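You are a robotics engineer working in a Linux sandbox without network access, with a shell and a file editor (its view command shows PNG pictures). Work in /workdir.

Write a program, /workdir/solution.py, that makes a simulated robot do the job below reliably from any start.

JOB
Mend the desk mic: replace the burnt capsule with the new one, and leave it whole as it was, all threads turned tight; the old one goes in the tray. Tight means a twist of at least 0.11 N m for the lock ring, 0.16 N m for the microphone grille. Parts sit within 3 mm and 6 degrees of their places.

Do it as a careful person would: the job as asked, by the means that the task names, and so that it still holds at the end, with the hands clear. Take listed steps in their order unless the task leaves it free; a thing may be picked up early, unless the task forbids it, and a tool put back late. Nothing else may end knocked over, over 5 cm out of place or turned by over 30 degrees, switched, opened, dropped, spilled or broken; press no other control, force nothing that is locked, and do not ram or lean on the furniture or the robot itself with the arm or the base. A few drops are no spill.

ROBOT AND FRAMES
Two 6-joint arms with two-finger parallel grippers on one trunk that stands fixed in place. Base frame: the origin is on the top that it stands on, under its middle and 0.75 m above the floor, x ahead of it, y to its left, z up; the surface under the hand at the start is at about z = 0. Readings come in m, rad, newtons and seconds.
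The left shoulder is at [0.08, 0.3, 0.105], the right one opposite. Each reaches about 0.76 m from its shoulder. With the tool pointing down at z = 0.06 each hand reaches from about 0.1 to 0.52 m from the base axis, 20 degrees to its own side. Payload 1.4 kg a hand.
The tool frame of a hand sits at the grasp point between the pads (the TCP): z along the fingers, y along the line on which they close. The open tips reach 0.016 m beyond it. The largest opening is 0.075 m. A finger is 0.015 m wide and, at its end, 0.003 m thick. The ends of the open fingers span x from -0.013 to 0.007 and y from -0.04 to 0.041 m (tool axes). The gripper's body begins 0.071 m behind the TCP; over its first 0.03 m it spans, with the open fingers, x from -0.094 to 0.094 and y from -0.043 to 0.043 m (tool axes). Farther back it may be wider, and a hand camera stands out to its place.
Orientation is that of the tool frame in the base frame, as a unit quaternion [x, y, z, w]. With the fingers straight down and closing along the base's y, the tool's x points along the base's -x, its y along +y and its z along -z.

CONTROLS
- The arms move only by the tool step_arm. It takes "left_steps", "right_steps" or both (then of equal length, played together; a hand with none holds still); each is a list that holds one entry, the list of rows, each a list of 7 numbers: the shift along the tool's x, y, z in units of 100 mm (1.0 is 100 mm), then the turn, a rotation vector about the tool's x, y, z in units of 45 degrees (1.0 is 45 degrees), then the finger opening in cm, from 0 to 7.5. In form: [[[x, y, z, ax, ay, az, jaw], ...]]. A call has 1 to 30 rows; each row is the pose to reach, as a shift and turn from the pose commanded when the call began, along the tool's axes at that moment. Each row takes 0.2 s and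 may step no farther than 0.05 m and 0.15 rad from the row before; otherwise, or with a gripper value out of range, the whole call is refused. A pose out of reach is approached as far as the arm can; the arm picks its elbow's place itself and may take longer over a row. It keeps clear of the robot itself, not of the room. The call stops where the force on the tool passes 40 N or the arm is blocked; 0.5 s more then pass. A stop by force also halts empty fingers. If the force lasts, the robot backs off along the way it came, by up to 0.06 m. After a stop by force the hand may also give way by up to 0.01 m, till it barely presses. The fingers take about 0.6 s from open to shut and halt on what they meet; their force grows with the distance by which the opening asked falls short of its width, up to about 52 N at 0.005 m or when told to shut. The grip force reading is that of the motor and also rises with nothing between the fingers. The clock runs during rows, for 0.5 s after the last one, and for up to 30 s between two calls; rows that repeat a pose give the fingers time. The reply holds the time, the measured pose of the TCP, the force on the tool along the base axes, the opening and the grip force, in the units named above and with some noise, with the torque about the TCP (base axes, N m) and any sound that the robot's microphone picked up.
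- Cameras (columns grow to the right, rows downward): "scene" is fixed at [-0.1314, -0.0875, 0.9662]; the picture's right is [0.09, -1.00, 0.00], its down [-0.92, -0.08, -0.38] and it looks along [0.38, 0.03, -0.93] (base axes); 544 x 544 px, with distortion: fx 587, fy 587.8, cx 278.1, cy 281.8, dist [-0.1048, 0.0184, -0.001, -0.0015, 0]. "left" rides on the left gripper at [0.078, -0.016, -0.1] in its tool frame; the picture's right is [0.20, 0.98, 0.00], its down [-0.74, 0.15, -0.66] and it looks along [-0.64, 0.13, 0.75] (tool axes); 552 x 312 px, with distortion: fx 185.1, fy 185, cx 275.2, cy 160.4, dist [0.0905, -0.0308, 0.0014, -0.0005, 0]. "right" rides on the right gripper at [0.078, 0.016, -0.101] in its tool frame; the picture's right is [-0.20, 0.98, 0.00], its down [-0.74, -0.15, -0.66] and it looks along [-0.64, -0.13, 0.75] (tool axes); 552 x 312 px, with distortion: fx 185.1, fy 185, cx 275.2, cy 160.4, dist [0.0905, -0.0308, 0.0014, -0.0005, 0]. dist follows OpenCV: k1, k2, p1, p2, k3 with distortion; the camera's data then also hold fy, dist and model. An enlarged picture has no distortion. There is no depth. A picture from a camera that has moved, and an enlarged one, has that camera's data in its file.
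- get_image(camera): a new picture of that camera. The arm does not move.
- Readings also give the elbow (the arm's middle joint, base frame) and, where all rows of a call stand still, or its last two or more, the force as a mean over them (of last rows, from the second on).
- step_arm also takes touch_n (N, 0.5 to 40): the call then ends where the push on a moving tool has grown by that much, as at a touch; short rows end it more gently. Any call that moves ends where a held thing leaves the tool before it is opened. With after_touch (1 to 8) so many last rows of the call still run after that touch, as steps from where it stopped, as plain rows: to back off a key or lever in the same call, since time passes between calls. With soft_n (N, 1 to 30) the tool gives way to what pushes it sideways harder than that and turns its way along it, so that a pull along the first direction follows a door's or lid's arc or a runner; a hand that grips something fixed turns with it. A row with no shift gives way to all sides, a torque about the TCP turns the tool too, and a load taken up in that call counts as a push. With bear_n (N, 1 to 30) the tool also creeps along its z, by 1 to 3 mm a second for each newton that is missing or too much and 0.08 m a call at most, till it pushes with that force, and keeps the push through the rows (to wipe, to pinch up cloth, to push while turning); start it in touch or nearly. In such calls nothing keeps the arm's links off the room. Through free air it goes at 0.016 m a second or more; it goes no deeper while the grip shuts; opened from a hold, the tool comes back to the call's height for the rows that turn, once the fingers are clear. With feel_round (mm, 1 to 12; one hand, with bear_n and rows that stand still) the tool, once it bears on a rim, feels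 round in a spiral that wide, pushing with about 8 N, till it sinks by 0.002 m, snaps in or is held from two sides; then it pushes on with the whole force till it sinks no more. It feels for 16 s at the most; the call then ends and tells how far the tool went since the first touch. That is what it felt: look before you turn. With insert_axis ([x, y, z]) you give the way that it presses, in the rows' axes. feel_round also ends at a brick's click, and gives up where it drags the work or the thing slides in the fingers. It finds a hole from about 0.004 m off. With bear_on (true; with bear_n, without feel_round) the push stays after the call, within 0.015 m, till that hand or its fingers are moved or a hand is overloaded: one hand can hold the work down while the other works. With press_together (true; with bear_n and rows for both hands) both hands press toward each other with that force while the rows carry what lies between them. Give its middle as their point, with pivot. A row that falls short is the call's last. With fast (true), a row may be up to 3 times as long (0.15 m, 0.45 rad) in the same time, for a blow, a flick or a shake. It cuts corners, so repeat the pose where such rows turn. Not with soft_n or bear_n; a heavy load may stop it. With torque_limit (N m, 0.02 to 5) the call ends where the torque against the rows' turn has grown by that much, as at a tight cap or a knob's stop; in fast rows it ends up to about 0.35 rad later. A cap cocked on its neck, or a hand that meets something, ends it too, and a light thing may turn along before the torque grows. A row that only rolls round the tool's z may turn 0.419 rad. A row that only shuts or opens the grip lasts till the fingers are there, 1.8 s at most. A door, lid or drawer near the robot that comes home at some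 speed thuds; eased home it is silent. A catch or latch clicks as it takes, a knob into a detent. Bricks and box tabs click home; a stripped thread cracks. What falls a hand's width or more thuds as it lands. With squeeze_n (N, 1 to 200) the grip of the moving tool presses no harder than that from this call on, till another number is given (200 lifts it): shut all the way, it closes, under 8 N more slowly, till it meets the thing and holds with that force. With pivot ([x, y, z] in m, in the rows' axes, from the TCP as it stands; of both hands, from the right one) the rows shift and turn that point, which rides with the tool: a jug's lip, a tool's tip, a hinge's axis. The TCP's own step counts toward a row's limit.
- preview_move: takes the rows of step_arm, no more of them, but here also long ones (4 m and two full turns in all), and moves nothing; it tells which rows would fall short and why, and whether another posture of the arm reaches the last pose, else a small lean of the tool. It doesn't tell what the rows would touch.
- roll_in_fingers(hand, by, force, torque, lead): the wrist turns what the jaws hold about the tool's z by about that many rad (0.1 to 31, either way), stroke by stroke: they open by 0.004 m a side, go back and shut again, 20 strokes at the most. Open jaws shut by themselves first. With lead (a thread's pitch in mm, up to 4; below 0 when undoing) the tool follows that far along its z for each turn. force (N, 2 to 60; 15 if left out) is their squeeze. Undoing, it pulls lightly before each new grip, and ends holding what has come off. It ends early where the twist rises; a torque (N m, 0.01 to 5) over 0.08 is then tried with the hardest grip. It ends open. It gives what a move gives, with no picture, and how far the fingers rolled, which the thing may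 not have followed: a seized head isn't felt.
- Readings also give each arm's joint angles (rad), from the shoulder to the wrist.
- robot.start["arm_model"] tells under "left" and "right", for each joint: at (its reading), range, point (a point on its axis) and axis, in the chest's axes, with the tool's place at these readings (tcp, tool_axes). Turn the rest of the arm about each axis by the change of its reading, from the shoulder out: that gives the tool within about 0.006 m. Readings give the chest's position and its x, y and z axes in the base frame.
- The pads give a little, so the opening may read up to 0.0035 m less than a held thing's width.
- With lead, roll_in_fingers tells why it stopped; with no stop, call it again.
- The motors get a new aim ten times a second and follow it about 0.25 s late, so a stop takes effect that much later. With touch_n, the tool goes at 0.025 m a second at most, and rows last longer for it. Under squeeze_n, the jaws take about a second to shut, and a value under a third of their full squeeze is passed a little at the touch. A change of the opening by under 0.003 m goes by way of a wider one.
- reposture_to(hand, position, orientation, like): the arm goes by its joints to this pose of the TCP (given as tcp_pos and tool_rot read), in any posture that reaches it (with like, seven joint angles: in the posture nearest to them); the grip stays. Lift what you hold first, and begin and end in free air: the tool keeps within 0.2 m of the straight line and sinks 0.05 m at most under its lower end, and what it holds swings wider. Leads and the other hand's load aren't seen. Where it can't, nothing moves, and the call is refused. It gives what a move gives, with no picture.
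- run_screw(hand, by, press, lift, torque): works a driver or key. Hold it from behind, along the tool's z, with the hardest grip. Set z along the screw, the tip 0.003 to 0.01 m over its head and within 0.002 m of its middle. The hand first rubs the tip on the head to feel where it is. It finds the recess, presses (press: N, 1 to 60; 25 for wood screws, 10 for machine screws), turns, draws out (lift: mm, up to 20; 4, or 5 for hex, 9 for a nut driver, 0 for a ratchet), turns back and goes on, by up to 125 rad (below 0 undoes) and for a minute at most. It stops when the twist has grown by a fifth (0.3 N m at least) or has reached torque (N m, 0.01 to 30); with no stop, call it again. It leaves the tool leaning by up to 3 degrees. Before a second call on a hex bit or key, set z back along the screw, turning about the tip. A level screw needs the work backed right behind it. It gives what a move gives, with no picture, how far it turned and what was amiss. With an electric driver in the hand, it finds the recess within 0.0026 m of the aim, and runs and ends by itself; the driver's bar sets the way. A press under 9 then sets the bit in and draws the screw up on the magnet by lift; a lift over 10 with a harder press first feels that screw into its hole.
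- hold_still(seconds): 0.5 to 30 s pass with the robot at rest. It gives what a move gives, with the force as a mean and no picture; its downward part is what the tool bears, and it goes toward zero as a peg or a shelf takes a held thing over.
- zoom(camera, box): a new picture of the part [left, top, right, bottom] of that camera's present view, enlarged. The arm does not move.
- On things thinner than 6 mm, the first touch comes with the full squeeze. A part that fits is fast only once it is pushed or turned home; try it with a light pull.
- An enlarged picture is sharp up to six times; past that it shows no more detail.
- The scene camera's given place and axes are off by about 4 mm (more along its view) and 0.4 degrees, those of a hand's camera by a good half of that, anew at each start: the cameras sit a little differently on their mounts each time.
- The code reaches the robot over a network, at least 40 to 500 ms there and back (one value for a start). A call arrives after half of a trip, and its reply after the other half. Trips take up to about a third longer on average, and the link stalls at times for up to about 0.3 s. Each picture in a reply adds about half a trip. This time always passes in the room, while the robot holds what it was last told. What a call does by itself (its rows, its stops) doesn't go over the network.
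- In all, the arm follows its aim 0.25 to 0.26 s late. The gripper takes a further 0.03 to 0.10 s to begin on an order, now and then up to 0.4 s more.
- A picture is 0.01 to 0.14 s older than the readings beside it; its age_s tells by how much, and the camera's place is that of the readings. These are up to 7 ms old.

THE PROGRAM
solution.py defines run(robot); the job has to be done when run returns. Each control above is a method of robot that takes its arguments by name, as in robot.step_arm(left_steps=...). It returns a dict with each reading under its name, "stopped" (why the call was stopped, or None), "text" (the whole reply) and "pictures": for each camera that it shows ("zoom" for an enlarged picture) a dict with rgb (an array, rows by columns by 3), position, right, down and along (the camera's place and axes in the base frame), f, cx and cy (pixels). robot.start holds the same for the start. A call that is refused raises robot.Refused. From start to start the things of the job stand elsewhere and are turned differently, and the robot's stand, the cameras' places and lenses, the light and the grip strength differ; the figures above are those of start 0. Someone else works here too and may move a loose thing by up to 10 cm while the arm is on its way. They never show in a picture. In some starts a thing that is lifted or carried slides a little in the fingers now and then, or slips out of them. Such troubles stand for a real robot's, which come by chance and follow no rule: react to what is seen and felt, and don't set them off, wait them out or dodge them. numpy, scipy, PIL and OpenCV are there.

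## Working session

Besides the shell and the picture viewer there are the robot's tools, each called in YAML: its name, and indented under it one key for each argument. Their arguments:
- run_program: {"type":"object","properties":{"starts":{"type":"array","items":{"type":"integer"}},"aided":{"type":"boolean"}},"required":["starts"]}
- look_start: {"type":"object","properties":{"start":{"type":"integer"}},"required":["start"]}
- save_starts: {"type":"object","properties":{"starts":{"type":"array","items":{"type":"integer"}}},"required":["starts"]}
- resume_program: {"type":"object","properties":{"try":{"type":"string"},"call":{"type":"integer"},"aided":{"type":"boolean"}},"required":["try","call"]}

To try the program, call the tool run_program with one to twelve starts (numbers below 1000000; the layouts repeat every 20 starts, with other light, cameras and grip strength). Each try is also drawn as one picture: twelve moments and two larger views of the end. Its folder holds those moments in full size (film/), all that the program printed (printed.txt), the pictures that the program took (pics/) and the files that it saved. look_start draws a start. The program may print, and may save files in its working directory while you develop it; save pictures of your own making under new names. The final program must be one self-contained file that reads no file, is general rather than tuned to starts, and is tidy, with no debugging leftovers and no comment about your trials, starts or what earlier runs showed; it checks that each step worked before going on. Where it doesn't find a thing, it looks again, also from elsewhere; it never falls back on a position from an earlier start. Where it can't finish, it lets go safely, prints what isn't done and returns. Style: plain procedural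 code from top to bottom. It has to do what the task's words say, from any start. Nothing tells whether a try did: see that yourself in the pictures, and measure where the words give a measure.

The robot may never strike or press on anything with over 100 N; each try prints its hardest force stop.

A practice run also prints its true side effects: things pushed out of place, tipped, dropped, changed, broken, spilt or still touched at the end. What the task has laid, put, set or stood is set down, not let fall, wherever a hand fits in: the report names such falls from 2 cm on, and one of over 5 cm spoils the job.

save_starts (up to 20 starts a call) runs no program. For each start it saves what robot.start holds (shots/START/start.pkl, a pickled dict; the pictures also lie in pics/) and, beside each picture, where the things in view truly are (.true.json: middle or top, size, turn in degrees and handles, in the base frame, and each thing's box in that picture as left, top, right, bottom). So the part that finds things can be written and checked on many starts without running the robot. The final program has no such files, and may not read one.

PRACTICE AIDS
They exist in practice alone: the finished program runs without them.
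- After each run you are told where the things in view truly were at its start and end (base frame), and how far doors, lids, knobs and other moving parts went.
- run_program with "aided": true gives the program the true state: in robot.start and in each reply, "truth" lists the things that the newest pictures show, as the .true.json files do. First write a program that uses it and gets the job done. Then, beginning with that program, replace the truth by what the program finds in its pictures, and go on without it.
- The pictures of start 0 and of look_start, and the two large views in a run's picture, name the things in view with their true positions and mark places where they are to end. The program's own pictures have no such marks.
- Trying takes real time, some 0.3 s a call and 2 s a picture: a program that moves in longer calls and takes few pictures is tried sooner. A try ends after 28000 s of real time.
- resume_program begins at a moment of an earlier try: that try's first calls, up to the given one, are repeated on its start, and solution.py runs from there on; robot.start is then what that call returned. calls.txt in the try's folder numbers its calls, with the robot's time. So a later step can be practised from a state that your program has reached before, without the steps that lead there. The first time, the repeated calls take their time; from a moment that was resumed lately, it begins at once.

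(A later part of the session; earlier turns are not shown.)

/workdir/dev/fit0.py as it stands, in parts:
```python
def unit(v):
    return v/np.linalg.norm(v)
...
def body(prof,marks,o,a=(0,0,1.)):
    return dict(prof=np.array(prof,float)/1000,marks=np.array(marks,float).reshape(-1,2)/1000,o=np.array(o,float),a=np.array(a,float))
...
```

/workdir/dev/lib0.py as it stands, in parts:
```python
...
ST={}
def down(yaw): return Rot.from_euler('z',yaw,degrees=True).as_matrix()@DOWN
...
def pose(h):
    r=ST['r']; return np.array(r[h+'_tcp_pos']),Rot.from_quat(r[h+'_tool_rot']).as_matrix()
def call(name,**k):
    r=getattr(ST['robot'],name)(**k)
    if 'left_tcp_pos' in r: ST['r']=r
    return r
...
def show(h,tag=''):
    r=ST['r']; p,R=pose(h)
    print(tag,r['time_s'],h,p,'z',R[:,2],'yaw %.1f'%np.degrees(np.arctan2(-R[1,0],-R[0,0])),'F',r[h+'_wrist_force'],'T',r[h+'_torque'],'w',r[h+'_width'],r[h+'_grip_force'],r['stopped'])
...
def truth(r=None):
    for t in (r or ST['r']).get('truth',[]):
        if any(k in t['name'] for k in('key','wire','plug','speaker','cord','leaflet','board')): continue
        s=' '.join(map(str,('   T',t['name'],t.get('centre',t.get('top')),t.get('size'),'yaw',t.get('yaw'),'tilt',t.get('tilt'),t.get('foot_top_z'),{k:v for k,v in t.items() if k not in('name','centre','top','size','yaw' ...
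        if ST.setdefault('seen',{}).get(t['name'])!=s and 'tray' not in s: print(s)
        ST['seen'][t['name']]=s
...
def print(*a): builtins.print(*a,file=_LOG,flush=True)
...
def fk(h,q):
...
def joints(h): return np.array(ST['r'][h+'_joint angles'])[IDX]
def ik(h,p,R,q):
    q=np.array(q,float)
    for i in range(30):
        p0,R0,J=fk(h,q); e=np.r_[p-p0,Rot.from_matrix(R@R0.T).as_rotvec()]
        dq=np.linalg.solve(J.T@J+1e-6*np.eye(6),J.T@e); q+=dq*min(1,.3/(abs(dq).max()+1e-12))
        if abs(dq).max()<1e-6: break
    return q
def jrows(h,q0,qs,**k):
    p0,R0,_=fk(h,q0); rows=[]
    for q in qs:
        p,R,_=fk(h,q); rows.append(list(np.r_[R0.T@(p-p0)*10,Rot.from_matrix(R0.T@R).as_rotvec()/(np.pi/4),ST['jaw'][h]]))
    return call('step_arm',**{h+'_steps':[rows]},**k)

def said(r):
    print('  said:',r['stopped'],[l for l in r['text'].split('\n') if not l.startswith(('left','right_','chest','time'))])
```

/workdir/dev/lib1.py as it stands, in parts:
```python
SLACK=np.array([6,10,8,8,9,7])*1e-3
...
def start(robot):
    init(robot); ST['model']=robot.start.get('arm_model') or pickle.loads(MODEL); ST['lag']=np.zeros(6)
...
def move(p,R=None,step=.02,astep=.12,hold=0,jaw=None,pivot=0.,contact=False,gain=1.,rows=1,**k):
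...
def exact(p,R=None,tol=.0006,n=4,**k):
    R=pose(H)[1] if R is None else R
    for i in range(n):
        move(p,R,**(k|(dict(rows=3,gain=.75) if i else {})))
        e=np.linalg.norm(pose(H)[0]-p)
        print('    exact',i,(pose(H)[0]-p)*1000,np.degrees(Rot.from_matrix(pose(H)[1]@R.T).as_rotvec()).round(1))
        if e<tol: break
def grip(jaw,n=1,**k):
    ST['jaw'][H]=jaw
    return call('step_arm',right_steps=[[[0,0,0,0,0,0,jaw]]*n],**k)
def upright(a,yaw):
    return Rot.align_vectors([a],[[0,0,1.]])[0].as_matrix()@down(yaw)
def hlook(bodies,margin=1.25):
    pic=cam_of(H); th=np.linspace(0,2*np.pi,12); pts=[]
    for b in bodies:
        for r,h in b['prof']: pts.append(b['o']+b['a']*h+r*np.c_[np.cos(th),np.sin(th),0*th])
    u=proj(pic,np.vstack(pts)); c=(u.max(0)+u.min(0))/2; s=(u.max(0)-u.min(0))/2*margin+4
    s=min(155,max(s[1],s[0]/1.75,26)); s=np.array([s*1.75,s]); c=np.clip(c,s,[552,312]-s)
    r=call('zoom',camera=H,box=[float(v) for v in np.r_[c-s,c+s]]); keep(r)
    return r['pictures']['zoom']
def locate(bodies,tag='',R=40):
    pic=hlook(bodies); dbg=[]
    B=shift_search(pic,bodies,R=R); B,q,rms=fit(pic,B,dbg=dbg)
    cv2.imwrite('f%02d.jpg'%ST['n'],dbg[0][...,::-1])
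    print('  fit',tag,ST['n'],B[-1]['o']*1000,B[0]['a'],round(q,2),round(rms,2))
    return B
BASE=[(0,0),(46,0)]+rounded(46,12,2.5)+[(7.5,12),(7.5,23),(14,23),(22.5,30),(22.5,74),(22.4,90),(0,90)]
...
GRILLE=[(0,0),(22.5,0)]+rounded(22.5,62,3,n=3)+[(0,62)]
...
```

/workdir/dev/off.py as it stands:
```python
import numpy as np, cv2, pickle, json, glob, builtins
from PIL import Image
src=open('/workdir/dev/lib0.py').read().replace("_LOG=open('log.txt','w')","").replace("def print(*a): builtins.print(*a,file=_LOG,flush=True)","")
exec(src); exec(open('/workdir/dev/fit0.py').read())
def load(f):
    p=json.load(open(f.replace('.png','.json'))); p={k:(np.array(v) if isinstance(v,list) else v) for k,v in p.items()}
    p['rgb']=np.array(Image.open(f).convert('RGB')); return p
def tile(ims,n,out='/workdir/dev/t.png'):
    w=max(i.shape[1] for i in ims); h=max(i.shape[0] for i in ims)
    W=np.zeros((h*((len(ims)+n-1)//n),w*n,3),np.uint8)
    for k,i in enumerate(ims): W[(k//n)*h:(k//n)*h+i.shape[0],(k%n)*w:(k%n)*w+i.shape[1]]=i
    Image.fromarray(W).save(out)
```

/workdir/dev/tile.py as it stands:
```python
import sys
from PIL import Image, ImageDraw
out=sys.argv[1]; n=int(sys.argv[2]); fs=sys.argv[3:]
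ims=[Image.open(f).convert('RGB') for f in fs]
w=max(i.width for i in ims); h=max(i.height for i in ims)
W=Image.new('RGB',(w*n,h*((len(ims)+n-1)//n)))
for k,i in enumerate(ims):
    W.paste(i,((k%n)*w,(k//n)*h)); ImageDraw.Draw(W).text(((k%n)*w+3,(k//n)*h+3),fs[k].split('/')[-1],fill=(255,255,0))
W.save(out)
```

resume_program:
  try: "runs/007_start10"
  call: 32
  aided: true

```text
start 10: the program ran to its end; ended at 131 s after 17 calls; force stops 0; side effects: none; picture: runs/008_start10/film.png
truly, at the start (base frame, m): capsule middle [0.264, -0.3, 0.023], turned 45.0 degrees; foam windscreen middle [0.231, -0.085, 0.123], turned -90.0 degrees; microphone grille middle [0.231, -0.085, 0.111], turned -90.0 degrees; scrap tray top [0.231, 0.177, 0.01], turned -90.0 degrees; caps lock key middle [0.403, 0.265, 0.026], slid to -0.0 (shut 0.0, open 0.004); tab key middle [0.421, 0.27, 0.027], slid to -0.0 (shut 0.0, open 0.004); left shift key middle [0.385, 0.258, 0.026], slid to -0.0 (shut 0.0, open 0.004); tilde key middle [0.44, 0.277, 0.028], slid to -0.0 (shut 0.0, open 0.004); left control key middle [0.365, 0.265, 0.025], slid to -0.0 (shut 0.0, open 0.004); q key middle [0.424, 0.246, 0.027], slid to -0.0 (shut 0.0, open 0.004); one key middle [0.442, 0.258, 0.028], slid to -0.0 (shut 0.0, open 0.004); a key middle [0.406, 0.239, 0.026], slid to -0.0 (shut 0.0, open 0.004); system key middle [0.367, 0.241, 0.025], slid to -0.0 (shut 0.0, open 0.004); escape key middle [0.463, 0.28, 0.029], slid to -0.0 (shut 0.0, open 0.004); red wire middle [0.363, 0.312, 0.012]; small speaker middle [0.383, 0.312, 0.008], turned -104.0 degrees
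truly, at the end (base frame, m): capsule middle [0.264, -0.3, 0.023], turned 45.0 degrees; foam windscreen middle [0.208, -0.182, 0.033], turned -136.0 degrees; microphone grille middle [0.232, -0.083, 0.112], turned -51.0 degrees; scrap tray top [0.231, 0.177, 0.01], turned -90.0 degrees; desk mic middle [0.232, -0.083, 0.051], turned -71.0 degrees; caps lock key middle [0.403, 0.265, 0.026], slid to -0.0 (shut 0.0, open 0.004); tab key middle [0.421, 0.27, 0.027], slid to -0.0 (shut 0.0, open 0.004); cream project board middle [0.251, -0.085, 0.003], turned -90.0 degrees; left shift key middle [0.385, 0.258, 0.026], slid to -0.0 (shut 0.0, open 0.004); tilde key middle [0.44, 0.277, 0.028], slid to -0.0 (shut 0.0, open 0.004); left control key middle [0.365, 0.265, 0.025], slid to -0.0 (shut 0.0, open 0.004); q key middle [0.424, 0.246, 0.027], slid to -0.0 (shut 0.0, open 0.004); one key middle [0.442, 0.258, 0.028], slid to -0.0 (shut 0.0, open 0.004); a key middle [0.406, 0.239, 0.026], slid to -0.0 (shut 0.0, open 0.004); system key middle [0.367, 0.241, 0.025], slid to -0.0 (shut 0.0, open 0.004); red wire middle [0.363, 0.312, 0.012]
truly, parts that move: caps lock key slides from 0 (shut) to 4 (open) mm: -0 at the start, -0 to -0 on the way, -0 at the end; tab key slides from 0 (shut) to 4 (open) mm: -0 at the start, -0 to -0 on the way, -0 at the end; left shift key slides from 0 (shut) to 4 (open) mm: -0 at the start, -0 to -0 on the way, -0 at the end; tilde key slides from 0 (shut) to 4 (open) mm: -0 at the start, -0 to -0 on the way, -0 at the end; left control key slides from 0 (shut) to 4 (open) mm: -0 at the start, -0 to -0 on the way, -0 at the end; q key slides from 0 (shut) to 4 (open) mm: -0 at the start, -0 to -0 on the way, -0 at the end; one key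 slides from 0 (shut) to 4 (open) mm: -0 at the start, -0 to -0 on the way, -0 at the end; a key slides from 0 (shut) to 4 (open) mm: -0 at the start, -0 to -0 on the way, -0 at the end
```

```bash
cd /workdir; d=$(ls -d runs/* | tail -1); python3 dev/tile.py dev/t.png 3 $(ls $d/pics/*.png | grep -v 000_ | tail -3); cat $d/log.txt | cut -c1-400; tail -12 $d/calls.txt
```

```text
    exact 0 [-2.4612 -1.145  -0.72  ] [-0.5  0.5  0.5]
  fit  1 [233.0753 -87.8913  80.6743] [-0.0191  0.0345  0.9992] 0.86 0.47
    exact 0 [ 0.0438  0.9325 -0.3572] [ 0.   0.2 -0.1]
    exact 1 [-0.1562 -0.0675  0.2428] [0.1 0.2 0.2]
pre 41.3 right [ 0.2325 -0.0872  0.1029] z [ 0.0157 -0.0325 -0.9993] yaw 45.2 F [-0.1, 1.3, 0.0] T [0.01, -0.03, -0.02] w 0.0749 0.0 None
grip 43.6 right [ 0.2342 -0.0889  0.1028] z [ 0.0232 -0.0402 -0.9989] yaw 45.2 F [1.1, 1.3, -0.2] T [-0.02, -0.03, -0.01] w 0.0442 29.0 None
   T capsule [0.264, -0.3, 0.023] [0.027, 0.027, 0.034] yaw 45.0 tilt 0 [0.006, 0.04] 
   T foam windscreen [0.208, -0.182, 0.033] [0.058, 0.058, 0.053] yaw -136.0 tilt 0 [0.006, 0.059] 
   T microphone grille [0.231, -0.085, 0.111] [0.045, 0.045, 0.062] yaw -90.0 tilt 0 [0.08, 0.142] 
   T desk mic [0.231, -0.085, 0.051] [0.092, 0.092, 0.09] yaw -90.0 tilt 0 [0.006, 0.096] 
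turn 45.4 right [ 0.2351 -0.0891  0.1034] z [ 0.0247 -0.0366 -0.999 ] yaw 57.7 F [1.4, 1.0, 0.5] T [-0.01, 0.09, -0.21] w 0.0442 29.2 None
  said: None ["right joints allow a turn about the tool's z of: [2.269, -1.92]"]
   T microphone grille [0.232, -0.086, 0.111] [0.045, 0.045, 0.062] yaw -78.0 tilt 0 [0.08, 0.142] 
   T desk mic [0.232, -0.086, 0.051] [0.092, 0.092, 0.09] yaw -80.0 tilt 0 [0.006, 0.096] 
turn 46.9 right [ 0.2364 -0.0876  0.1037] z [ 0.0265 -0.0326 -0.9991] yaw 72.7 F [2.4, 1.8, 0.0] T [-0.03, 0.08, -0.22] w 0.0442 29.1 None
  said: None ["right joints allow a turn about the tool's z of: [2.443, -1.745]"]
   T microphone grille [0.233, -0.084, 0.111] [0.045, 0.045, 0.062] yaw -64.0 tilt 0 [0.08, 0.142] 
   T desk mic [0.233, -0.084, 0.051] [0.092, 0.092, 0.09] yaw -73.0 tilt 0 [0.006, 0.096] 
turn 48.6 right [ 0.237  -0.0869  0.1039] z [ 0.0278 -0.0288 -0.9992] yaw 88.1 F [0.6, 1.6, 1.0] T [-0.02, 0.11, -0.13] w 0.0442 29.4 None
  said: None ["right joints allow a turn about the tool's z of: [2.793, -1.396]"]
   T microphone grille [0.233, -0.083, 0.111] [0.045, 0.045, 0.062] yaw -48.0 tilt 0 [0.08, 0.142] 
   T desk mic [0.233, -0.083, 0.051] [0.092, 0.092, 0.09] yaw -72.0 tilt 0 [0.006, 0.096] 
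roll 130.0 right [ 0.2372 -0.0845  0.1043] z [ 0.0146 -0.0192 -0.9997] yaw 84.0 F [-0.3, -0.3, -0.6] T [0.05, 0.02, 0.01] w 0.0749 0.2 None
  said: None ['fingers rolled: -6.301', 'strokes: 4']
   T microphone grille [0.232, -0.083, 0.112] [0.045, 0.045, 0.062] yaw -51.0 tilt 0 [0.081, 0.143] 
   T desk mic [0.232, -0.083, 0.051] [0.092, 0.092, 0.09] yaw -71.0 tilt 0 [0.006, 0.096] 
38 43.6 s step_arm
39 43.8 s get_image
40 44.1 s zoom
41 45.4 s step_arm
42 45.6 s zoom
43 46.9 s step_arm
44 47.2 s zoom
45 48.6 s step_arm
46 48.7 s zoom
47 130.0 s roll_in_fingers
48 130.2 s zoom
49 130.4 s zoom
```

```bash
cd /workdir; cat > dev/o2.py <<'EOF'
exec(open('/workdir/dev/off.py').read())
ST['model']=pickle.load(open('shots/10/start.pkl','rb'))['arm_model']
for f in sorted(glob.glob('runs/*/fr.npy')):
    a=np.load(f); e=a[:,:6]-a[:,6:12]; t=a[:,18:]
    print([ (round(np.polyfit(e[:,j],t[:,j],1)[0],1),round(np.corrcoef(e[:,j],t[:,j])[0,1],2)) for j in range(6)])
for y in(-.085,-.185):
  for yaw in(-50,45,140):
    q=ik('right',np.array([.231,y,.1]),down(yaw),[.8,.2,1.7,1.2,1.57,0]); J=fk('right',q)[2]
    Ji=np.linalg.inv(J); K=Ji.T@np.diag([80,80,80,10,10,10])@Ji
    print(y,yaw,q,K[:,2]/K[2,2],K[2,2])
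EOF
python3 dev/o2.py | sed 's/np.float64//g'
```

```text
[((-13.6), (-0.56)), ((-10.1), (-0.64)), ((-16.0), (-0.35)), ((-8.4), (-0.3)), ((7.1), (0.53)), ((-5.1), (-0.7))]
[((-12.1), (-0.46)), ((-14.8), (-0.74)), ((-14.2), (-0.38)), ((-8.7), (-0.37)), ((6.4), (0.5)), ((-4.1), (-0.67))]
-0.085 -50 [ 0.7381 -0.0045  1.9296  1.2165  1.5708  1.6107] [ 0.5865  0.5336  1.     -0.1846  0.1376  0.0349] 1187.9060233080036
-0.085 45 [0.8831 0.1807 1.7273 1.2336 1.5708 0.0977] [ 0.6471  0.7879  1.     -0.1841  0.1456  0.0044] 1170.4016999157636
-0.085 140 [ 1.0569  0.0332  1.8913  1.217   1.5708 -1.3865] [ 0.4103  0.7271  1.     -0.1758  0.1489 -0.0361] 1178.5682233866994
-0.185 -50 [ 0.3872 -0.2136  2.1149  1.2404  1.5708  1.2598] [ 0.5544  0.2261  1.     -0.1001  0.1345  0.0251] 1272.4400231020938
-0.185 45 [ 0.6258 -0.0806  2.0024  1.2199  1.5708 -0.1596] [ 0.5792  0.4187  1.     -0.0889  0.135  -0.005 ] 1213.222449762668
-0.185 140 [ 0.8067 -0.2805  2.1645  1.2575  1.5708 -1.6368] [ 0.3805  0.3971  1.     -0.0896  0.1467 -0.0241] 1306.9825593877788
```

```bash
cd /workdir; cat > dev/e6.py <<'EOF'
def run(robot):
    start(robot)
    move([.26,-.38,.06],down(-30),jaw=0)
    move([.26,-.38,.0],down(-30),step=.003,touch_n=4); show(H,'touch')
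    move(pose(H)[0]+[0,0,.003],down(-30))
    q0=joints(H); qc=q0+ST['lag']; J=fk(H,q0)[2]; out=[]
    KP=np.array([80,80,80,10,10,10])
    for F in [(0,0,-4),(0,0,-8),(0,0,-12),(3,0,-12),(-3,0,-12),(0,3,-12),(0,-3,-12),(0,0,-16),(0,0,-8),(0,0,-3)]:
        qn=q0+J.T@np.r_[F,0,0,0]/KP
        jrows(H,qc,[qc+(qn-qc)*f for f in(.33,.67,1,1,1,1,1)]); qc=qn
        r=ST['r']; show(H,str(F))
        out.append(np.r_[qc-joints(H),fk(H,joints(H))[2].T@np.r_[r[H+'_wrist_force'],r[H+'_torque']]])
    said(r)
    out=np.array(out)
    print(out[:,:6]*1000); print(out[:,6:])
    print([ (float(round(np.polyfit(out[:,j],out[:,6+j],1)[0],1)),float(round(np.corrcoef(out[:,j],out[:,6+j])[0,1],2))) for j in range(6)])
    ST['lag']=qc-joints(H)
    move([.26,-.38,.06],down(-30))
EOF
cat dev/lib0.py dev/fit0.py dev/lib1.py dev/e6.py > solution.py
```

```text
(no output)
```

run_program:
  starts: [17]

```text
start 17: the program ran to its end; ended at 29 s after 14 calls; force stops 0; side effects: none; picture: runs/009_start17/film.png
truly, at the start (base frame, m): capsule middle [0.261, -0.335, 0.023], turned -91.0 degrees; foam windscreen middle [0.231, -0.185, 0.123], turned -90.0 degrees; microphone grille middle [0.231, -0.185, 0.111], turned -90.0 degrees; scrap tray top [0.231, 0.077, 0.01], turned -90.0 degrees; desk mic middle [0.231, -0.185, 0.051], turned -90.0 degrees; barrel plug middle [0.447, 0.322, 0.005], turned -80.0 degrees; speaker lead middle [0.425, 0.235, 0.002]; wooden plug middle [0.415, 0.225, 0.003], turned -90.0 degrees; small speaker middle [0.383, 0.212, 0.008], turned -104.0 degrees; red wire middle [0.363, 0.212, 0.012]; cream project board middle [0.251, -0.185, 0.003], turned -90.0 degrees; adapter cord middle [0.475, 0.253, 0.01]; desk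 mic leaflet middle [0.433, -0.297, 0.115], turned -90.0 degrees; tilde key middle [0.44, 0.177, 0.028], slid to -0.0 (shut 0.0, open 0.004); tab key middle [0.421, 0.17, 0.027], slid to -0.0 (shut 0.0, open 0.004); caps lock key middle [0.403, 0.165, 0.026], slid to -0.0 (shut 0.0, open 0.004)
truly, at the end (base frame, m): capsule middle [0.261, -0.335, 0.023], turned -90.0 degrees; foam windscreen middle [0.231, -0.185, 0.123], turned -90.0 degrees; microphone grille middle [0.231, -0.185, 0.111], turned -90.0 degrees; scrap tray top [0.231, 0.077, 0.01], turned -90.0 degrees; barrel plug middle [0.447, 0.322, 0.005], turned -80.0 degrees; speaker lead middle [0.425, 0.235, 0.002]; wooden plug middle [0.415, 0.225, 0.003], turned -90.0 degrees; small speaker middle [0.383, 0.212, 0.008], turned -104.0 degrees; red wire middle [0.363, 0.212, 0.012]; adapter cord middle [0.475, 0.253, 0.01]; tilde key middle [0.44, 0.177, 0.028], slid to -0.0 (shut 0.0, open 0.004); tab key middle [0.421, 0.17, 0.027], slid to -0.0 (shut 0.0, open 0.004); caps lock key middle [0.403, 0.165, 0.026], slid to -0.0 (shut 0.0, open 0.004); jack plug middle [0.39, 0.403, 0.005], turned -25.0 degrees; escape key middle [0.463, 0.18, 0.029], slid to -0.0 (shut 0.0, open 0.004); left control key middle [0.365, 0.165, 0.025], slid to -0.0 (shut 0.0, open 0.004)
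truly, parts that move: tilde key slides from 0 (shut) to 4 (open) mm: -0 at the start, -0 to -0 on the way, -0 at the end; tab key slides from 0 (shut) to 4 (open) mm: -0 at the start, -0 to -0 on the way, -0 at the end; caps lock key slides from 0 (shut) to 4 (open) mm: -0 at the start, -0 to -0 on the way, -0 at the end; escape key slides from 0 (shut) to 4 (open) mm: -0 at the start, -0 to -0 on the way, -0 at the end; left control key slides from 0 (shut) to 4 (open) mm: -0 at the start, -0 to -0 on the way, -0 at the end
```

```bash
cd /workdir; d=$(ls -d runs/* | tail -1); cat $d/log.txt | cut -c1-400
```

```text
touch 6.0 right [ 0.2591 -0.3799  0.0224] z [-0.0028  0.0049 -1.    ] yaw -30.0 F [-1.2, 0.5, 0.5] T [-0.02, -0.01, -0.02] w 0.0 38.2 stopped in row 15 (right hand): the force on the tool changed by as much as was asked; the commanded pose now lies on the row's line, as far along as the tool got
(0, 0, -4) 8.9 right [ 0.2589 -0.3803  0.0225] z [-0.0033  0.003  -1.    ] yaw -30.0 F [0.2, 0.5, 0.6] T [0.01, 0.03, -0.02] w 0.0 37.5 None
(0, 0, -8) 10.9 right [ 0.2598 -0.3807  0.0221] z [-0.0014  0.0024 -1.    ] yaw -30.0 F [-0.4, 0.0, 4.9] T [-0.05, 0.06, -0.02] w 0.0 37.3 None
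(0, 0, -12) 13.0 right [ 0.2598 -0.3808  0.022 ] z [-0.0014  0.0025 -1.    ] yaw -30.1 F [0.0, 0.0, 7.9] T [-0.03, 0.04, -0.02] w 0.0 37.7 None
(3, 0, -12) 15.0 right [ 0.2609 -0.3805  0.0218] z [ 0.0024  0.0014 -1.    ] yaw -29.9 F [-0.3, 0.0, 10.3] T [-0.03, 0.08, 0.03] w 0.0 37.7 None
(-3, 0, -12) 17.1 right [ 0.2589 -0.3803  0.0223] z [-0.0048  0.0054 -1.    ] yaw -30.1 F [2.7, 0.3, 9.0] T [-0.02, -0.04, -0.04] w 0.0 37.3 None
(0, 3, -12) 19.2 right [ 0.2609 -0.3792  0.0219] z [ 0.0021  0.0077 -1.    ] yaw -30.0 F [-0.8, -0.6, 8.7] T [-0.05, 0.0, 0.04] w 0.0 37.7 None
(0, -3, -12) 21.4 right [ 0.2593 -0.3822  0.0221] z [-0.003  -0.0033 -1.    ] yaw -30.1 F [-1.7, 2.5, 9.9] T [0.05, -0.01, 0.01] w 0.0 37.3 None
(0, 0, -16) 23.4 right [ 0.2599 -0.381   0.0221] z [-0.0014  0.0025 -1.    ] yaw -30.1 F [-0.6, 1.0, 12.4] T [-0.01, 0.02, 0.01] w 0.0 37.4 None
(0, 0, -8) 25.4 right [ 0.2599 -0.3808  0.0222] z [ 0.001   0.0039 -1.    ] yaw -30.1 F [0.1, 1.0, 6.3] T [-0.01, 0.01, 0.02] w 0.0 37.5 None
(0, 0, -3) 27.5 right [ 0.2599 -0.38    0.0223] z [ 0.001   0.0039 -1.    ] yaw -30.0 F [0.2, -1.0, 1.1] T [-0.03, 0.01, 0.0] w 0.0 37.3 None
  said: None ["right joints allow a turn about the tool's z of: [2.094, -2.269]"]
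[[   3.        7.6398    9.1343   -9.5568    2.1865    1.9928]
 [   5.       15.2795   18.2685  -23.1135    4.373     1.9857]
 [   5.       24.9193   27.4028  -41.6703    6.5596    1.9785]
 [   4.9556   22.1194   13.5097 -102.7604  -13.1162    8.5717]
 [   2.0444   27.7191   37.2959   20.4199   26.2354   -6.6147]
 [   7.4145   26.1197   30.5019  -11.3342  -32.2863   11.3983]
 [  -0.4145   23.7188   22.3036  -70.0063   47.4054   -9.4413]
 [   5.       34.559    36.537   -58.227     8.7461    1.9713]
 [   5.       15.2795   16.2685  -21.1135    6.373     1.9857]
 [   2.        5.2298    4.8507    0.0824    3.6399   -0.0054]]
[[ 0.0957 -0.0841 -0.0739  0.0619 -0.0901  0.0435]
 [-0.0524 -0.8941 -0.7426  0.3388  0.0699  0.0117]
 [-0.02   -1.5222 -1.434   0.3723  0.0009  0.0207]
 [ 0.0058 -1.9376 -1.7499  0.5736  0.0235 -0.0357]
 [ 0.2365 -1.9874 -2.5086 -0.2011 -0.2719  0.1115]
 [-0.1435 -1.6801 -1.4514  0.4828  0.1324 -0.0773]
 [ 0.3691 -1.7162 -0.9306  1.0611 -0.3626  0.0456]
 [ 0.1617 -2.3412 -1.9525  0.782  -0.1623  0.0158]
 [ 0.2281 -1.2016 -1.0503  0.3561 -0.1819  0.0212]
 [-0.184  -0.2654 -0.4066 -0.0935  0.1647 -0.0334]]
[(-42.8, -0.53), (-77.4, -0.96), (-53.7, -0.81), (-8.3, -0.79), (-6.7, -0.8), (-6.8, -0.8)]
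```

```bash
cd /workdir; python3 - <<'EOF'
s=open('/workdir/dev/lib1.py').read()
s=s.replace("    return r['pictures']['zoom']\n","    pic=r['pictures']['zoom']; pic['position']=pic['position']+pose(H)[1]@ST.get('off',np.zeros(3))\n    return pic\n")
s+='''
KP=np.array([80,80,80,10,10,10.])
def path(poses,press=0.,hold=0,**k):
    q0=joints(H); pr,_=pose(H); off=fk(H,q0)[0]-pr
    c0=q0+ST['lag']; qs=[]; prev=q0; lag=np.clip(ST['lag'],-SLACK,SLACK)
    for i,(p,R) in enumerate(poses):
        q=ik(H,p+off,R,prev); mv=abs(q-prev)>.0012
        lag=np.where(mv,np.sign(q-prev)*SLACK*.85,lag); prev=q
        f=press[i] if np.ndim(press) else press
        qs.append(q+lag-fk(H,q)[2][2]*f/KP)
    r=jrows(H,c0,qs+[qs[-1]]*hold,**k)
    ST['lag']=qs[-1]-joints(H)
    if r['stopped']: ST['lag']=np.zeros(6)
    return r
def at(tab,yaw,h):
    ys=sorted(tab); v=np.array([np.r_[tab[y]] for y in ys]); x=np.array([np.interp(yaw,ys,c) for c in v.T]); a=unit(x[3:])
    return x[:3]+a*(h-.1),upright(a,yaw)
def yaw_now():
    R=pose(H)[1]; return np.degrees(np.arctan2(-R[1,0],-R[0,0]))
def sweep(tab,y0,y1,h0,h1,step=8):
    n=int(np.ceil(abs(y1-y0)/step)); return [at(tab,y0+(y1-y0)*i/n,h0+(h1-h0)*i/n) for i in range(1,n+1)]
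'''
open('/workdir/dev/lib1.py','w').write(s)
EOF
cat > dev/e7.py <<'EOF'
def run(robot):
    start(robot); ST['off']=np.array([0,-.0024,0])
    m=np.array([.231,-.085,0]); a=unit(np.array([-.015,.038,1]))
    o=np.array([.2365,-.094,.008])
    B=[body(BASE,[(22.5,74)],o,a),body(GRILLE,[],o+a*.074,a)]
    tab={}
    for yaw in(50,102,155,102,50,-2,-55):
        move(B[0]['o']+B[0]['a']*.096,upright(B[0]['a'],yaw))
        B=locate(B,str(yaw),R=15); tab[yaw]=(B[0]['o']+B[0]['a']*.1,B[0]['a']); print(yaw,tab[yaw][0]*1000)
    print(tab)
    h=.096
    for k in range(4):
        exact(*at(tab,-55,h),n=2); show(H,'pre')
        grip(0,squeeze_n=30); show(H,'grip')
        path([at(tab,-55,h)]*3,press=[3,6,8]); show(H,'press')
        if k==0:
            for y in(-55,-25,5):
                path(sweep(tab,y,y+30,h,h),press=8); show(H,'turn'); hlook(B); truth()
        path(sweep(tab,yaw_now(),155,h,h+.0006),press=8); show(H,'turn'); h+=.0006
        path([at(tab,155,h)]*2,press=[3,0]); show(H,'unpress')
        hlook(B); truth()
        grip(6.5); path(sweep(tab,155,-55,h,h)); show(H,'back')
EOF
cat dev/lib0.py dev/fit0.py dev/lib1.py dev/e7.py > solution.py
```

```text
(no output)
```

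resume_program:
  try: "runs/007_start10"
  call: 32
  aided: true

```text
start 10: the program crashed; ended at 93 s after 39 calls; force stops 0; side effects: none; picture: runs/010_start10/film.png
truly, at the start (base frame, m): capsule middle [0.264, -0.3, 0.023], turned 45.0 degrees; foam windscreen middle [0.231, -0.085, 0.123], turned -90.0 degrees; microphone grille middle [0.231, -0.085, 0.111], turned -90.0 degrees; scrap tray top [0.231, 0.177, 0.01], turned -90.0 degrees; caps lock key middle [0.403, 0.265, 0.026], slid to -0.0 (shut 0.0, open 0.004); tab key middle [0.421, 0.27, 0.027], slid to -0.0 (shut 0.0, open 0.004); left shift key middle [0.385, 0.258, 0.026], slid to -0.0 (shut 0.0, open 0.004); tilde key middle [0.44, 0.277, 0.028], slid to -0.0 (shut 0.0, open 0.004); left control key middle [0.365, 0.265, 0.025], slid to -0.0 (shut 0.0, open 0.004); q key middle [0.424, 0.246, 0.027], slid to -0.0 (shut 0.0, open 0.004); one key middle [0.442, 0.258, 0.028], slid to -0.0 (shut 0.0, open 0.004); a key middle [0.406, 0.239, 0.026], slid to -0.0 (shut 0.0, open 0.004); system key middle [0.367, 0.241, 0.025], slid to -0.0 (shut 0.0, open 0.004); escape key middle [0.463, 0.28, 0.029], slid to -0.0 (shut 0.0, open 0.004); red wire middle [0.363, 0.312, 0.012]; small speaker middle [0.383, 0.312, 0.008], turned -104.0 degrees
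truly, at the end (base frame, m): capsule middle [0.264, -0.3, 0.023], turned 45.0 degrees; foam windscreen middle [0.208, -0.182, 0.033], turned -136.0 degrees; microphone grille middle [0.231, -0.086, 0.112], turned -33.0 degrees; scrap tray top [0.231, 0.177, 0.01], turned -90.0 degrees; desk mic middle [0.231, -0.086, 0.051], turned -88.0 degrees; caps lock key middle [0.403, 0.265, 0.026], slid to -0.0 (shut 0.0, open 0.004); tab key middle [0.421, 0.27, 0.027], slid to -0.0 (shut 0.0, open 0.004); cream project board middle [0.251, -0.085, 0.003], turned -90.0 degrees; left shift key middle [0.385, 0.258, 0.026], slid to -0.0 (shut 0.0, open 0.004); tilde key middle [0.44, 0.277, 0.028], slid to -0.0 (shut 0.0, open 0.004); left control key middle [0.365, 0.265, 0.025], slid to -0.0 (shut 0.0, open 0.004); q key middle [0.424, 0.246, 0.027], slid to -0.0 (shut 0.0, open 0.004); one key middle [0.442, 0.258, 0.028], slid to -0.0 (shut 0.0, open 0.004); a key middle [0.406, 0.239, 0.026], slid to -0.0 (shut 0.0, open 0.004); system key middle [0.367, 0.241, 0.025], slid to -0.0 (shut 0.0, open 0.004); red wire middle [0.363, 0.312, 0.012]
truly, parts that move: caps lock key slides from 0 (shut) to 4 (open) mm: -0 at the start, -0 to -0 on the way, -0 at the end; tab key slides from 0 (shut) to 4 (open) mm: -0 at the start, -0 to -0 on the way, -0 at the end; left shift key slides from 0 (shut) to 4 (open) mm: -0 at the start, -0 to -0 on the way, -0 at the end; tilde key slides from 0 (shut) to 4 (open) mm: -0 at the start, -0 to -0 on the way, -0 at the end; left control key slides from 0 (shut) to 4 (open) mm: -0 at the start, -0 to -0 on the way, -0 at the end; q key slides from 0 (shut) to 4 (open) mm: -0 at the start, -0 to -0 on the way, -0 at the end; one key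 slides from 0 (shut) to 4 (open) mm: -0 at the start, -0 to -0 on the way, -0 at the end; a key slides from 0 (shut) to 4 (open) mm: -0 at the start, -0 to -0 on the way, -0 at the end
Traceback (most recent call last):
  File "solution.py", line 319, in run
    grip(6.5); path(sweep(tab,155,-55,h,h)); show(H,'back')
               ~~~~^^^^^^^^^^^^^^^^^^^^^^^^
  File "solution.py", line 287, in path
    r=jrows(H,c0,qs+[qs[-1]]*hold,**k)
  File "solution.py", line 103, in jrows
    return call('step_arm',**{h+'_steps':[rows]},**k)
  File "solution.py", line 14, in call
    r=getattr(ST['robot'],name)(**k)
Refused: row 1 steps farther than a row can; nothing moved
```

```bash
cd /workdir; d=$(ls -d runs/* | tail -1); cat $d/log.txt | grep -v exact| cut -c1-900; tail -2 $d/calls.txt
```

```text
  fit 50 1 [235.0635 -89.665   80.6587] [-0.0194  0.0345  0.9992] 0.85 0.46
50 [234.5601 -88.7669 106.6383]
  fit 102 2 [236.5558 -88.2615  81.2315] [-0.0232  0.0294  0.9993] 0.85 0.5
102 [235.9523 -87.4959 107.2132]
  fit 155 3 [237.6066 -86.6719  81.2933] [-0.0238  0.0288  0.9993] 0.75 0.43
155 [236.987  -85.9238 107.2751]
  fit 102 4 [237.5789 -89.6223  81.2128] [-0.0227  0.0335  0.9992] 0.86 0.51
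102 [236.9878 -88.7521 107.1915]
  fit 50 5 [234.4735 -90.1986  80.8284] [-0.0169  0.0353  0.9992] 0.85 0.47
50 [234.0349 -89.2809 106.8085]
  fit -2 6 [233.1747 -89.3368  78.164 ] [-0.0129  0.0371  0.9992] 0.85 0.54
-2 [232.8388 -88.3734 104.144 ]
  fit -55 7 [231.6808 -86.5223  77.3385] [-0.0101  0.0358  0.9993] 0.86 0.51
-55 [231.4189 -85.5914 103.3205]
{50: (array([ 0.234 , -0.0893,  0.1068]), array([-0.0169,  0.0353,  0.9992])), 102: (array([ 0.237 , -0.0888,  0.1072]), array([-0.0227,  0.0335,  0.9992])), 155: (array([ 0.237 , -0.0859,  0.1073]), array([-0.0238,  0.0288,  0.9993])), -2: (array([ 0.2328, -0.0884,  0.1041]), array([-0.0129,  0.0371,  0.9992])), -55: (array([ 0.2314, -0.0856,  0.1033]), array([-0.0101,  0.0358,  0.9993]))}
pre 57.5 right [ 0.2295 -0.0856  0.0988] z [ 0.0075 -0.0377 -0.9993] yaw -54.8 F [-0.4, 0.8, 0.1] T [0.0, -0.06, 0.01] w 0.0749 0.1 None
grip 60.0 right [ 0.2302 -0.0833  0.099 ] z [ 0.0093 -0.0297 -0.9995] yaw -55.2 F [2.3, -0.4, 1.2] T [-0.1, 0.16, 0.04] w 0.0435 30.0 None
press 61.3 right [ 0.2319 -0.0853  0.0983] z [ 0.01   -0.0368 -0.9993] yaw -55.3 F [-2.8, 1.3, 7.4] T [-0.16, -0.08, -0.08] w 0.0435 29.4 None
turn 62.9 right [ 0.2305 -0.0867  0.0992] z [-0.0019 -0.0364 -0.9993] yaw -24.9 F [-1.2, -0.1, 5.5] T [0.29, -0.18, -0.07] w 0.0435 29.6 None
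   T capsule [0.264, -0.3, 0.023] [0.027, 0.027, 0.034] yaw 45.0 tilt 0 [0.006, 0.04] 
   T foam windscreen [0.208, -0.182, 0.033] [0.058, 0.058, 0.053] yaw -136.0 tilt 0 [0.006, 0.059] 
   T microphone grille [0.231, -0.086, 0.111] [0.045, 0.045, 0.062] yaw -60.0 tilt 0 [0.08, 0.142] 
   T desk mic [0.231, -0.086, 0.051] [0.092, 0.092, 0.09] yaw -89.0 tilt 0 [0.006, 0.096] 
turn 64.6 right [ 0.23   -0.0888  0.0998] z [-0.0027 -0.0341 -0.9994] yaw 4.4 F [-0.5, 2.4, 8.0] T [-0.39, 0.06, -0.08] w 0.0435 30.1 None
   T microphone grille [0.231, -0.086, 0.111] [0.045, 0.045, 0.062] yaw -31.0 tilt 0 [0.08, 0.142] 
turn 66.3 right [ 0.2311 -0.0907  0.101 ] z [ 0.0018 -0.0393 -0.9992] yaw 34.7 F [-3.5, -1.8, 5.3] T [-0.02, 0.03, -0.07] w 0.0435 30.3 None
   T microphone grille [0.231, -0.086, 0.111] [0.045, 0.045, 0.062] yaw 0.0 tilt 0 [0.08, 0.142] 
turn 70.5 right [ 0.2398 -0.0891  0.1028] z [ 0.0212 -0.0335 -0.9992] yaw 154.6 F [3.4, 2.3, 7.2] T [-0.06, 0.29, -0.11] w 0.0435 29.6 None
unpress 71.5 right [ 0.2405 -0.0889  0.1036] z [ 0.0255 -0.0324 -0.9991] yaw 154.5 F [1.9, 0.4, -2.1] T [0.01, 0.12, 0.0] w 0.0435 29.1 None
   T microphone grille [0.231, -0.086, 0.112] [0.045, 0.045, 0.062] yaw 119.0 tilt 0 [0.081, 0.143] 
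back 79.0 right [ 0.2313 -0.0879  0.1012] z [ 0.0102 -0.0368 -0.9993] yaw -54.7 F [2.0, 1.3, 1.5] T [-0.03, 0.02, 0.05] w 0.0646 0.0 None
pre 81.2 right [ 0.2317 -0.0869  0.0989] z [ 0.0012 -0.0412 -0.9992] yaw -54.8 F [-0.9, -1.1, 0.9] T [-0.02, 0.02, -0.01] w 0.0646 0.1 None
grip 82.8 right [ 0.2326 -0.086   0.0989] z [ 0.0084 -0.0359 -0.9993] yaw -54.8 F [0.9, 0.4, 2.3] T [-0.01, 0.14, 0.03] w 0.0442 28.8 None
press 84.1 right [ 0.2329 -0.0868  0.0983] z [ 0.0155 -0.0352 -0.9993] yaw -55.2 F [2.6, 2.5, 6.8] T [-0.21, 0.21, 0.05] w 0.0442 28.5 None
turn 90.2 right [ 0.2371 -0.0876  0.1025] z [ 0.0167 -0.0346 -0.9993] yaw 154.4 F [1.7, 0.0, 5.2] T [0.23, -0.08, -0.04] w 0.0442 28.5 None
unpress 91.3 right [ 0.2384 -0.0881  0.1031] z [ 0.0255 -0.0324 -0.9991] yaw 154.5 F [2.1, 2.2, -0.7] T [-0.12, 0.12, -0.03] w 0.0442 28.8 None
   T microphone grille [0.231, -0.086, 0.112] [0.045, 0.045, 0.062] yaw -33.0 tilt 0 [0.081, 0.143] 
   T desk mic [0.231, -0.086, 0.051] [0.092, 0.092, 0.09] yaw -88.0 tilt 0 [0.006, 0.096] 
69 91.5 s zoom
70 92.7 s step_arm
```

```bash
cd /workdir; python3 - <<'EOF'
s=open('/workdir/dev/lib0.py').read()
a=s.index("def jrows"); b=s.index("def said")
s=s[:a]+'''def jrows(h,q0,qs,**k):
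    full=[]; prev=q0
    for q in qs:
        (pa,Ra,_),(pb,Rb,_)=fk(h,prev),fk(h,q)
        n=int(np.ceil(max(1e-9,np.linalg.norm(pb-pa)/.045,Rot.from_matrix(Ra.T@Rb).magnitude()/.146)))
        full+=[prev+(q-prev)*(i+1)/n for i in range(n)]; prev=q
    for s in range(0,len(full),30):
        p0,R0,_=fk(h,q0); rows=[]
        for q in full[s:s+30]:
            p,R,_=fk(h,q); rows.append(list(np.r_[R0.T@(p-p0)*10,Rot.from_matrix(R0.T@R).as_rotvec()/(np.pi/4),ST['jaw'][h]]))
        r=call('step_arm',**{h+'_steps':[rows]},**k); q0=q
        if r['stopped']: break
    return r
'''+s[b:]
open('/workdir/dev/lib0.py','w').write(s)
s=open('/workdir/dev/lib1.py').read()
s=s.replace("h1,step=8)","h1,step=7.8)")
s+='''
TAB={50: (np.array([ 0.234 , -0.0893,  0.1068]), np.array([-0.0169,  0.0353,  0.9992])), 102: (np.array([ 0.237 , -0.0888,  0.1072]), np.array([-0.0227,  0.0335,  0.9992])), 155: (np.array([ 0.237 , -0.0859,  0.1073]), np.array([-0.0238,  0.0288,  0.9993])), -2: (np.array([ 0.2328, -0.0884,  0.1041]), np.array([-0.0129,  0.0371,  0.9992])), -55: (np.array([ 0.2314, -0.0856,  0.1033]), np.array([-0.0101,  0.0358,  0.9993]))}
def pull(f):
    z=pose(H)[0][2]; p=pose(H); path([p]*3,press=[-f/3,-f*2/3,-f],hold=1); dz=pose(H)[0][2]-z; show(H,'pull %.1f mm'%(dz*1000)); return dz
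'''
open('/workdir/dev/lib1.py','w').write(s)
EOF
cat > dev/e8.py <<'EOF'
def run(robot):
    start(robot); ST['off']=np.array([0,-.0024,0]); tab=TAB
    m=np.array([.231,-.085,0]); a=unit(np.array([-.015,.038,1]))
    o=np.array([.2365,-.094,.008])
    B=[body(BASE,[(22.5,74)],o,a),body(GRILLE,[],o+a*.074,a)]
    h=.0972
    for k in range(6):
        grip(6.0); path(sweep(tab,155,-55,h,h))
        exact(*at(tab,-55,h),n=1)
        grip(0,squeeze_n=30); show(H,'grip')
        path([at(tab,-55,h)]*2+sweep(tab,-55,155,h,h+.0006),press=3); show(H,'turn'); h+=.0006
        path([at(tab,155,h)]*2,press=[1,0]); 
        dz=pull(4); hlook(B); truth()
        if dz>.004: break
        path([at(tab,155,h)]*2)
EOF
cat dev/lib0.py dev/fit0.py dev/lib1.py dev/e8.py > solution.py
```

```text
(no output)
```

resume_program:
  try: "runs/010_start10"
  call: 70
  aided: true

```text
start 10: the program ran to its end; ended at 215 s after 55 calls; force stops 0; side effects: mend grille is still touched; picture: runs/011_start10/film.png
truly, at the start (base frame, m): capsule middle [0.264, -0.3, 0.023], turned 45.0 degrees; foam windscreen middle [0.231, -0.085, 0.123], turned -90.0 degrees; microphone grille middle [0.231, -0.085, 0.111], turned -90.0 degrees; scrap tray top [0.231, 0.177, 0.01], turned -90.0 degrees; caps lock key middle [0.403, 0.265, 0.026], slid to -0.0 (shut 0.0, open 0.004); tab key middle [0.421, 0.27, 0.027], slid to -0.0 (shut 0.0, open 0.004); left shift key middle [0.385, 0.258, 0.026], slid to -0.0 (shut 0.0, open 0.004); tilde key middle [0.44, 0.277, 0.028], slid to -0.0 (shut 0.0, open 0.004); left control key middle [0.365, 0.265, 0.025], slid to -0.0 (shut 0.0, open 0.004); q key middle [0.424, 0.246, 0.027], slid to -0.0 (shut 0.0, open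 0.004); one key middle [0.442, 0.258, 0.028], slid to -0.0 (shut 0.0, open 0.004); a key middle [0.406, 0.239, 0.026], slid to -0.0 (shut 0.0, open 0.004); system key middle [0.367, 0.241, 0.025], slid to -0.0 (shut 0.0, open 0.004); escape key middle [0.463, 0.28, 0.029], slid to -0.0 (shut 0.0, open 0.004); red wire middle [0.363, 0.312, 0.012]; small speaker middle [0.383, 0.312, 0.008], turned -104.0 degrees
truly, at the end (base frame, m): capsule middle [0.264, -0.3, 0.023], turned 45.0 degrees; foam windscreen middle [0.208, -0.182, 0.033], turned -136.0 degrees; microphone grille middle [0.23, -0.086, 0.116], turned 147.0 degrees; scrap tray top [0.231, 0.177, 0.01], turned -90.0 degrees; desk mic middle [0.231, -0.086, 0.051], turned -87.0 degrees; caps lock key middle [0.403, 0.265, 0.026], slid to -0.0 (shut 0.0, open 0.004); tab key middle [0.421, 0.27, 0.027], slid to -0.0 (shut 0.0, open 0.004); left shift key middle [0.385, 0.258, 0.026], slid to -0.0 (shut 0.0, open 0.004); tilde key middle [0.44, 0.277, 0.028], slid to -0.0 (shut 0.0, open 0.004); left control key middle [0.365, 0.265, 0.025], slid to -0.0 (shut 0.0, open 0.004); cream project board middle [0.251, -0.085, 0.003], turned -90.0 degrees; q key middle [0.424, 0.246, 0.027], slid to -0.0 (shut 0.0, open 0.004); one key middle [0.442, 0.258, 0.028], slid to -0.0 (shut 0.0, open 0.004); a key middle [0.406, 0.239, 0.026], slid to -0.0 (shut 0.0, open 0.004); system key middle [0.367, 0.241, 0.025], slid to -0.0 (shut 0.0, open 0.004); red wire middle [0.363, 0.312, 0.012]
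truly, parts that move: caps lock key slides from 0 (shut) to 4 (open) mm: -0 at the start, -0 to -0 on the way, -0 at the end; tab key slides from 0 (shut) to 4 (open) mm: -0 at the start, -0 to -0 on the way, -0 at the end; left shift key slides from 0 (shut) to 4 (open) mm: -0 at the start, -0 to -0 on the way, -0 at the end; tilde key slides from 0 (shut) to 4 (open) mm: -0 at the start, -0 to -0 on the way, -0 at the end; left control key slides from 0 (shut) to 4 (open) mm: -0 at the start, -0 to -0 on the way, -0 at the end; q key slides from 0 (shut) to 4 (open) mm: -0 at the start, -0 to -0 on the way, -0 at the end; one key slides from 0 (shut) to 4 (open) mm: -0 at the start, -0 to -0 on the way, -0 at the end; a key slides from 0 (shut) to 4 (open) mm: -0 at the start, -0 to -0 on the way, -0 at the end
```

```bash
cd /workdir; d=$(ls -d runs/* | tail -1); cat $d/log.txt | grep -v exact| cut -c1-200; tail -2 $d/calls.txt
```

```text
grip 102.1 right [ 0.2322 -0.0848  0.0993] z [ 0.012  -0.0288 -0.9995] yaw -55.0 F [-0.5, -0.1, 0.5] T [-0.03, 0.09, 0.01] w 0.0442 29.1 None
turn 108.7 right [ 0.2413 -0.0893  0.1038] z [ 0.0437 -0.0426 -0.9981] yaw 154.7 F [2.1, -0.5, 1.2] T [0.23, -0.05, -0.03] w 0.0442 28.4 None
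pull 0.7 mm 111.3 right [ 0.2421 -0.0897  0.1046] z [ 0.0513 -0.0461 -0.9976] yaw 155.2 F [2.6, -0.4, -5.5] T [0.01, -0.12, -0.05] w 0.0442 28.5 None
   T capsule [0.264, -0.3, 0.023] [0.027, 0.027, 0.034] yaw 45.0 tilt 0 [0.006, 0.04] 
   T foam windscreen [0.208, -0.182, 0.033] [0.058, 0.058, 0.053] yaw -136.0 tilt 0 [0.006, 0.059] 
   T microphone grille [0.233, -0.086, 0.113] [0.045, 0.045, 0.062] yaw 177.0 tilt 0 [0.082, 0.144] 
   T desk mic [0.233, -0.086, 0.051] [0.092, 0.092, 0.09] yaw -85.0 tilt 0 [0.006, 0.096] 
grip 122.7 right [ 0.2331 -0.087   0.1005] z [ 0.02   -0.044  -0.9988] yaw -54.5 F [1.0, -0.5, 3.8] T [0.03, -0.01, 0.01] w 0.0438 26.8 None
turn 129.3 right [ 0.2377 -0.0884  0.1049] z [ 0.0211 -0.0335 -0.9992] yaw 154.4 F [1.9, -0.5, 3.5] T [0.3, -0.04, -0.06] w 0.0438 26.6 None
pull 0.1 mm 131.9 right [ 0.2385 -0.0884  0.1053] z [ 0.025  -0.0344 -0.9991] yaw 154.4 F [0.9, -0.8, -5.8] T [0.08, -0.07, -0.01] w 0.0438 26.7 None
   T microphone grille [0.231, -0.086, 0.113] [0.045, 0.045, 0.062] yaw 27.0 tilt 0 [0.082, 0.145] 
   T desk mic [0.231, -0.087, 0.051] [0.092, 0.092, 0.09] yaw -87.0 tilt 0 [0.006, 0.096] 
grip 143.0 right [ 0.2317 -0.0856  0.1015] z [ 0.0119 -0.0333 -0.9994] yaw -55.4 F [1.3, 1.0, 0.6] T [-0.05, 0.08, 0.06] w 0.0438 28.4 None
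turn 149.6 right [ 0.239  -0.089   0.1058] z [ 0.026  -0.0388 -0.9989] yaw 154.2 F [2.1, 0.2, 2.0] T [0.23, -0.14, -0.07] w 0.0438 27.5 None
pull 0.3 mm 152.2 right [ 0.2396 -0.0897  0.1065] z [ 0.0314 -0.042  -0.9986] yaw 154.4 F [0.9, -0.6, -6.0] T [0.08, -0.01, -0.01] w 0.0438 27.4 None
   T microphone grille [0.231, -0.086, 0.114] [0.045, 0.045, 0.062] yaw -125.0 tilt 0 [0.083, 0.145] 
   T desk mic [0.231, -0.086, 0.051] [0.092, 0.092, 0.09] yaw -87.0 tilt 0 [0.006, 0.096] 
grip 163.6 right [ 0.2323 -0.0868  0.1032] z [ 0.0136 -0.0387 -0.9992] yaw -55.3 F [2.9, 0.9, -0.1] T [-0.12, 0.13, 0.04] w 0.0442 28.7 None
turn 170.2 right [ 0.2374 -0.0883  0.107 ] z [ 0.0181 -0.0388 -0.9991] yaw 155.2 F [1.9, 0.8, 3.5] T [0.02, -0.04, -0.06] w 0.0442 28.3 None
pull 2.2 mm 172.7 right [ 0.2383 -0.089   0.1094] z [ 0.033  -0.036  -0.9988] yaw 155.0 F [1.3, 0.1, -0.5] T [0.04, 0.0, 0.01] w 0.0442 28.2 None
   T microphone grille [0.231, -0.087, 0.116] [0.045, 0.045, 0.062] yaw 85.0 tilt 0 [0.085, 0.147] 
grip 184.0 right [ 0.231  -0.0861  0.1044] z [ 0.0112 -0.035  -0.9993] yaw -54.5 F [-0.3, -1.1, 0.4] T [0.02, 0.01, 0.01] w 0.0438 27.0 None
turn 190.6 right [ 0.238  -0.0885  0.1086] z [ 0.0275 -0.0327 -0.9991] yaw 154.9 F [2.3, -0.4, 2.7] T [0.07, 0.06, -0.05] w 0.0438 27.6 None
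pull 0.6 mm 193.2 right [ 0.2397 -0.0893  0.1094] z [ 0.0423 -0.0401 -0.9983] yaw 155.0 F [-1.1, 0.1, -1.3] T [0.05, 0.05, 0.02] w 0.0438 27.0 None
   T microphone grille [0.231, -0.086, 0.115] [0.045, 0.045, 0.062] yaw -63.0 tilt 1 [0.083, 0.146] 
grip 204.3 right [ 0.2329 -0.0878  0.104 ] z [ 0.0162 -0.0379 -0.9991] yaw -55.4 F [1.4, 1.6, 1.8] T [-0.02, 0.03, -0.02] w 0.0442 28.3 None
turn 210.8 right [ 0.2367 -0.0878  0.1078] z [ 0.0235 -0.042  -0.9988] yaw 155.2 F [1.2, 0.9, 4.4] T [0.08, -0.03, -0.07] w 0.0438 28.3 None
pull 2.3 mm 213.4 right [ 0.2372 -0.0883  0.1103] z [ 0.0346 -0.0383 -0.9987] yaw 155.3 F [1.2, 0.5, -1.0] T [0.0, 0.05, 0.0] w 0.0438 28.3 None
   T microphone grille [0.23, -0.086, 0.116] [0.045, 0.045, 0.062] yaw 147.0 tilt 0 [0.085, 0.148] 
124 213.6 s zoom
125 214.7 s step_arm
```

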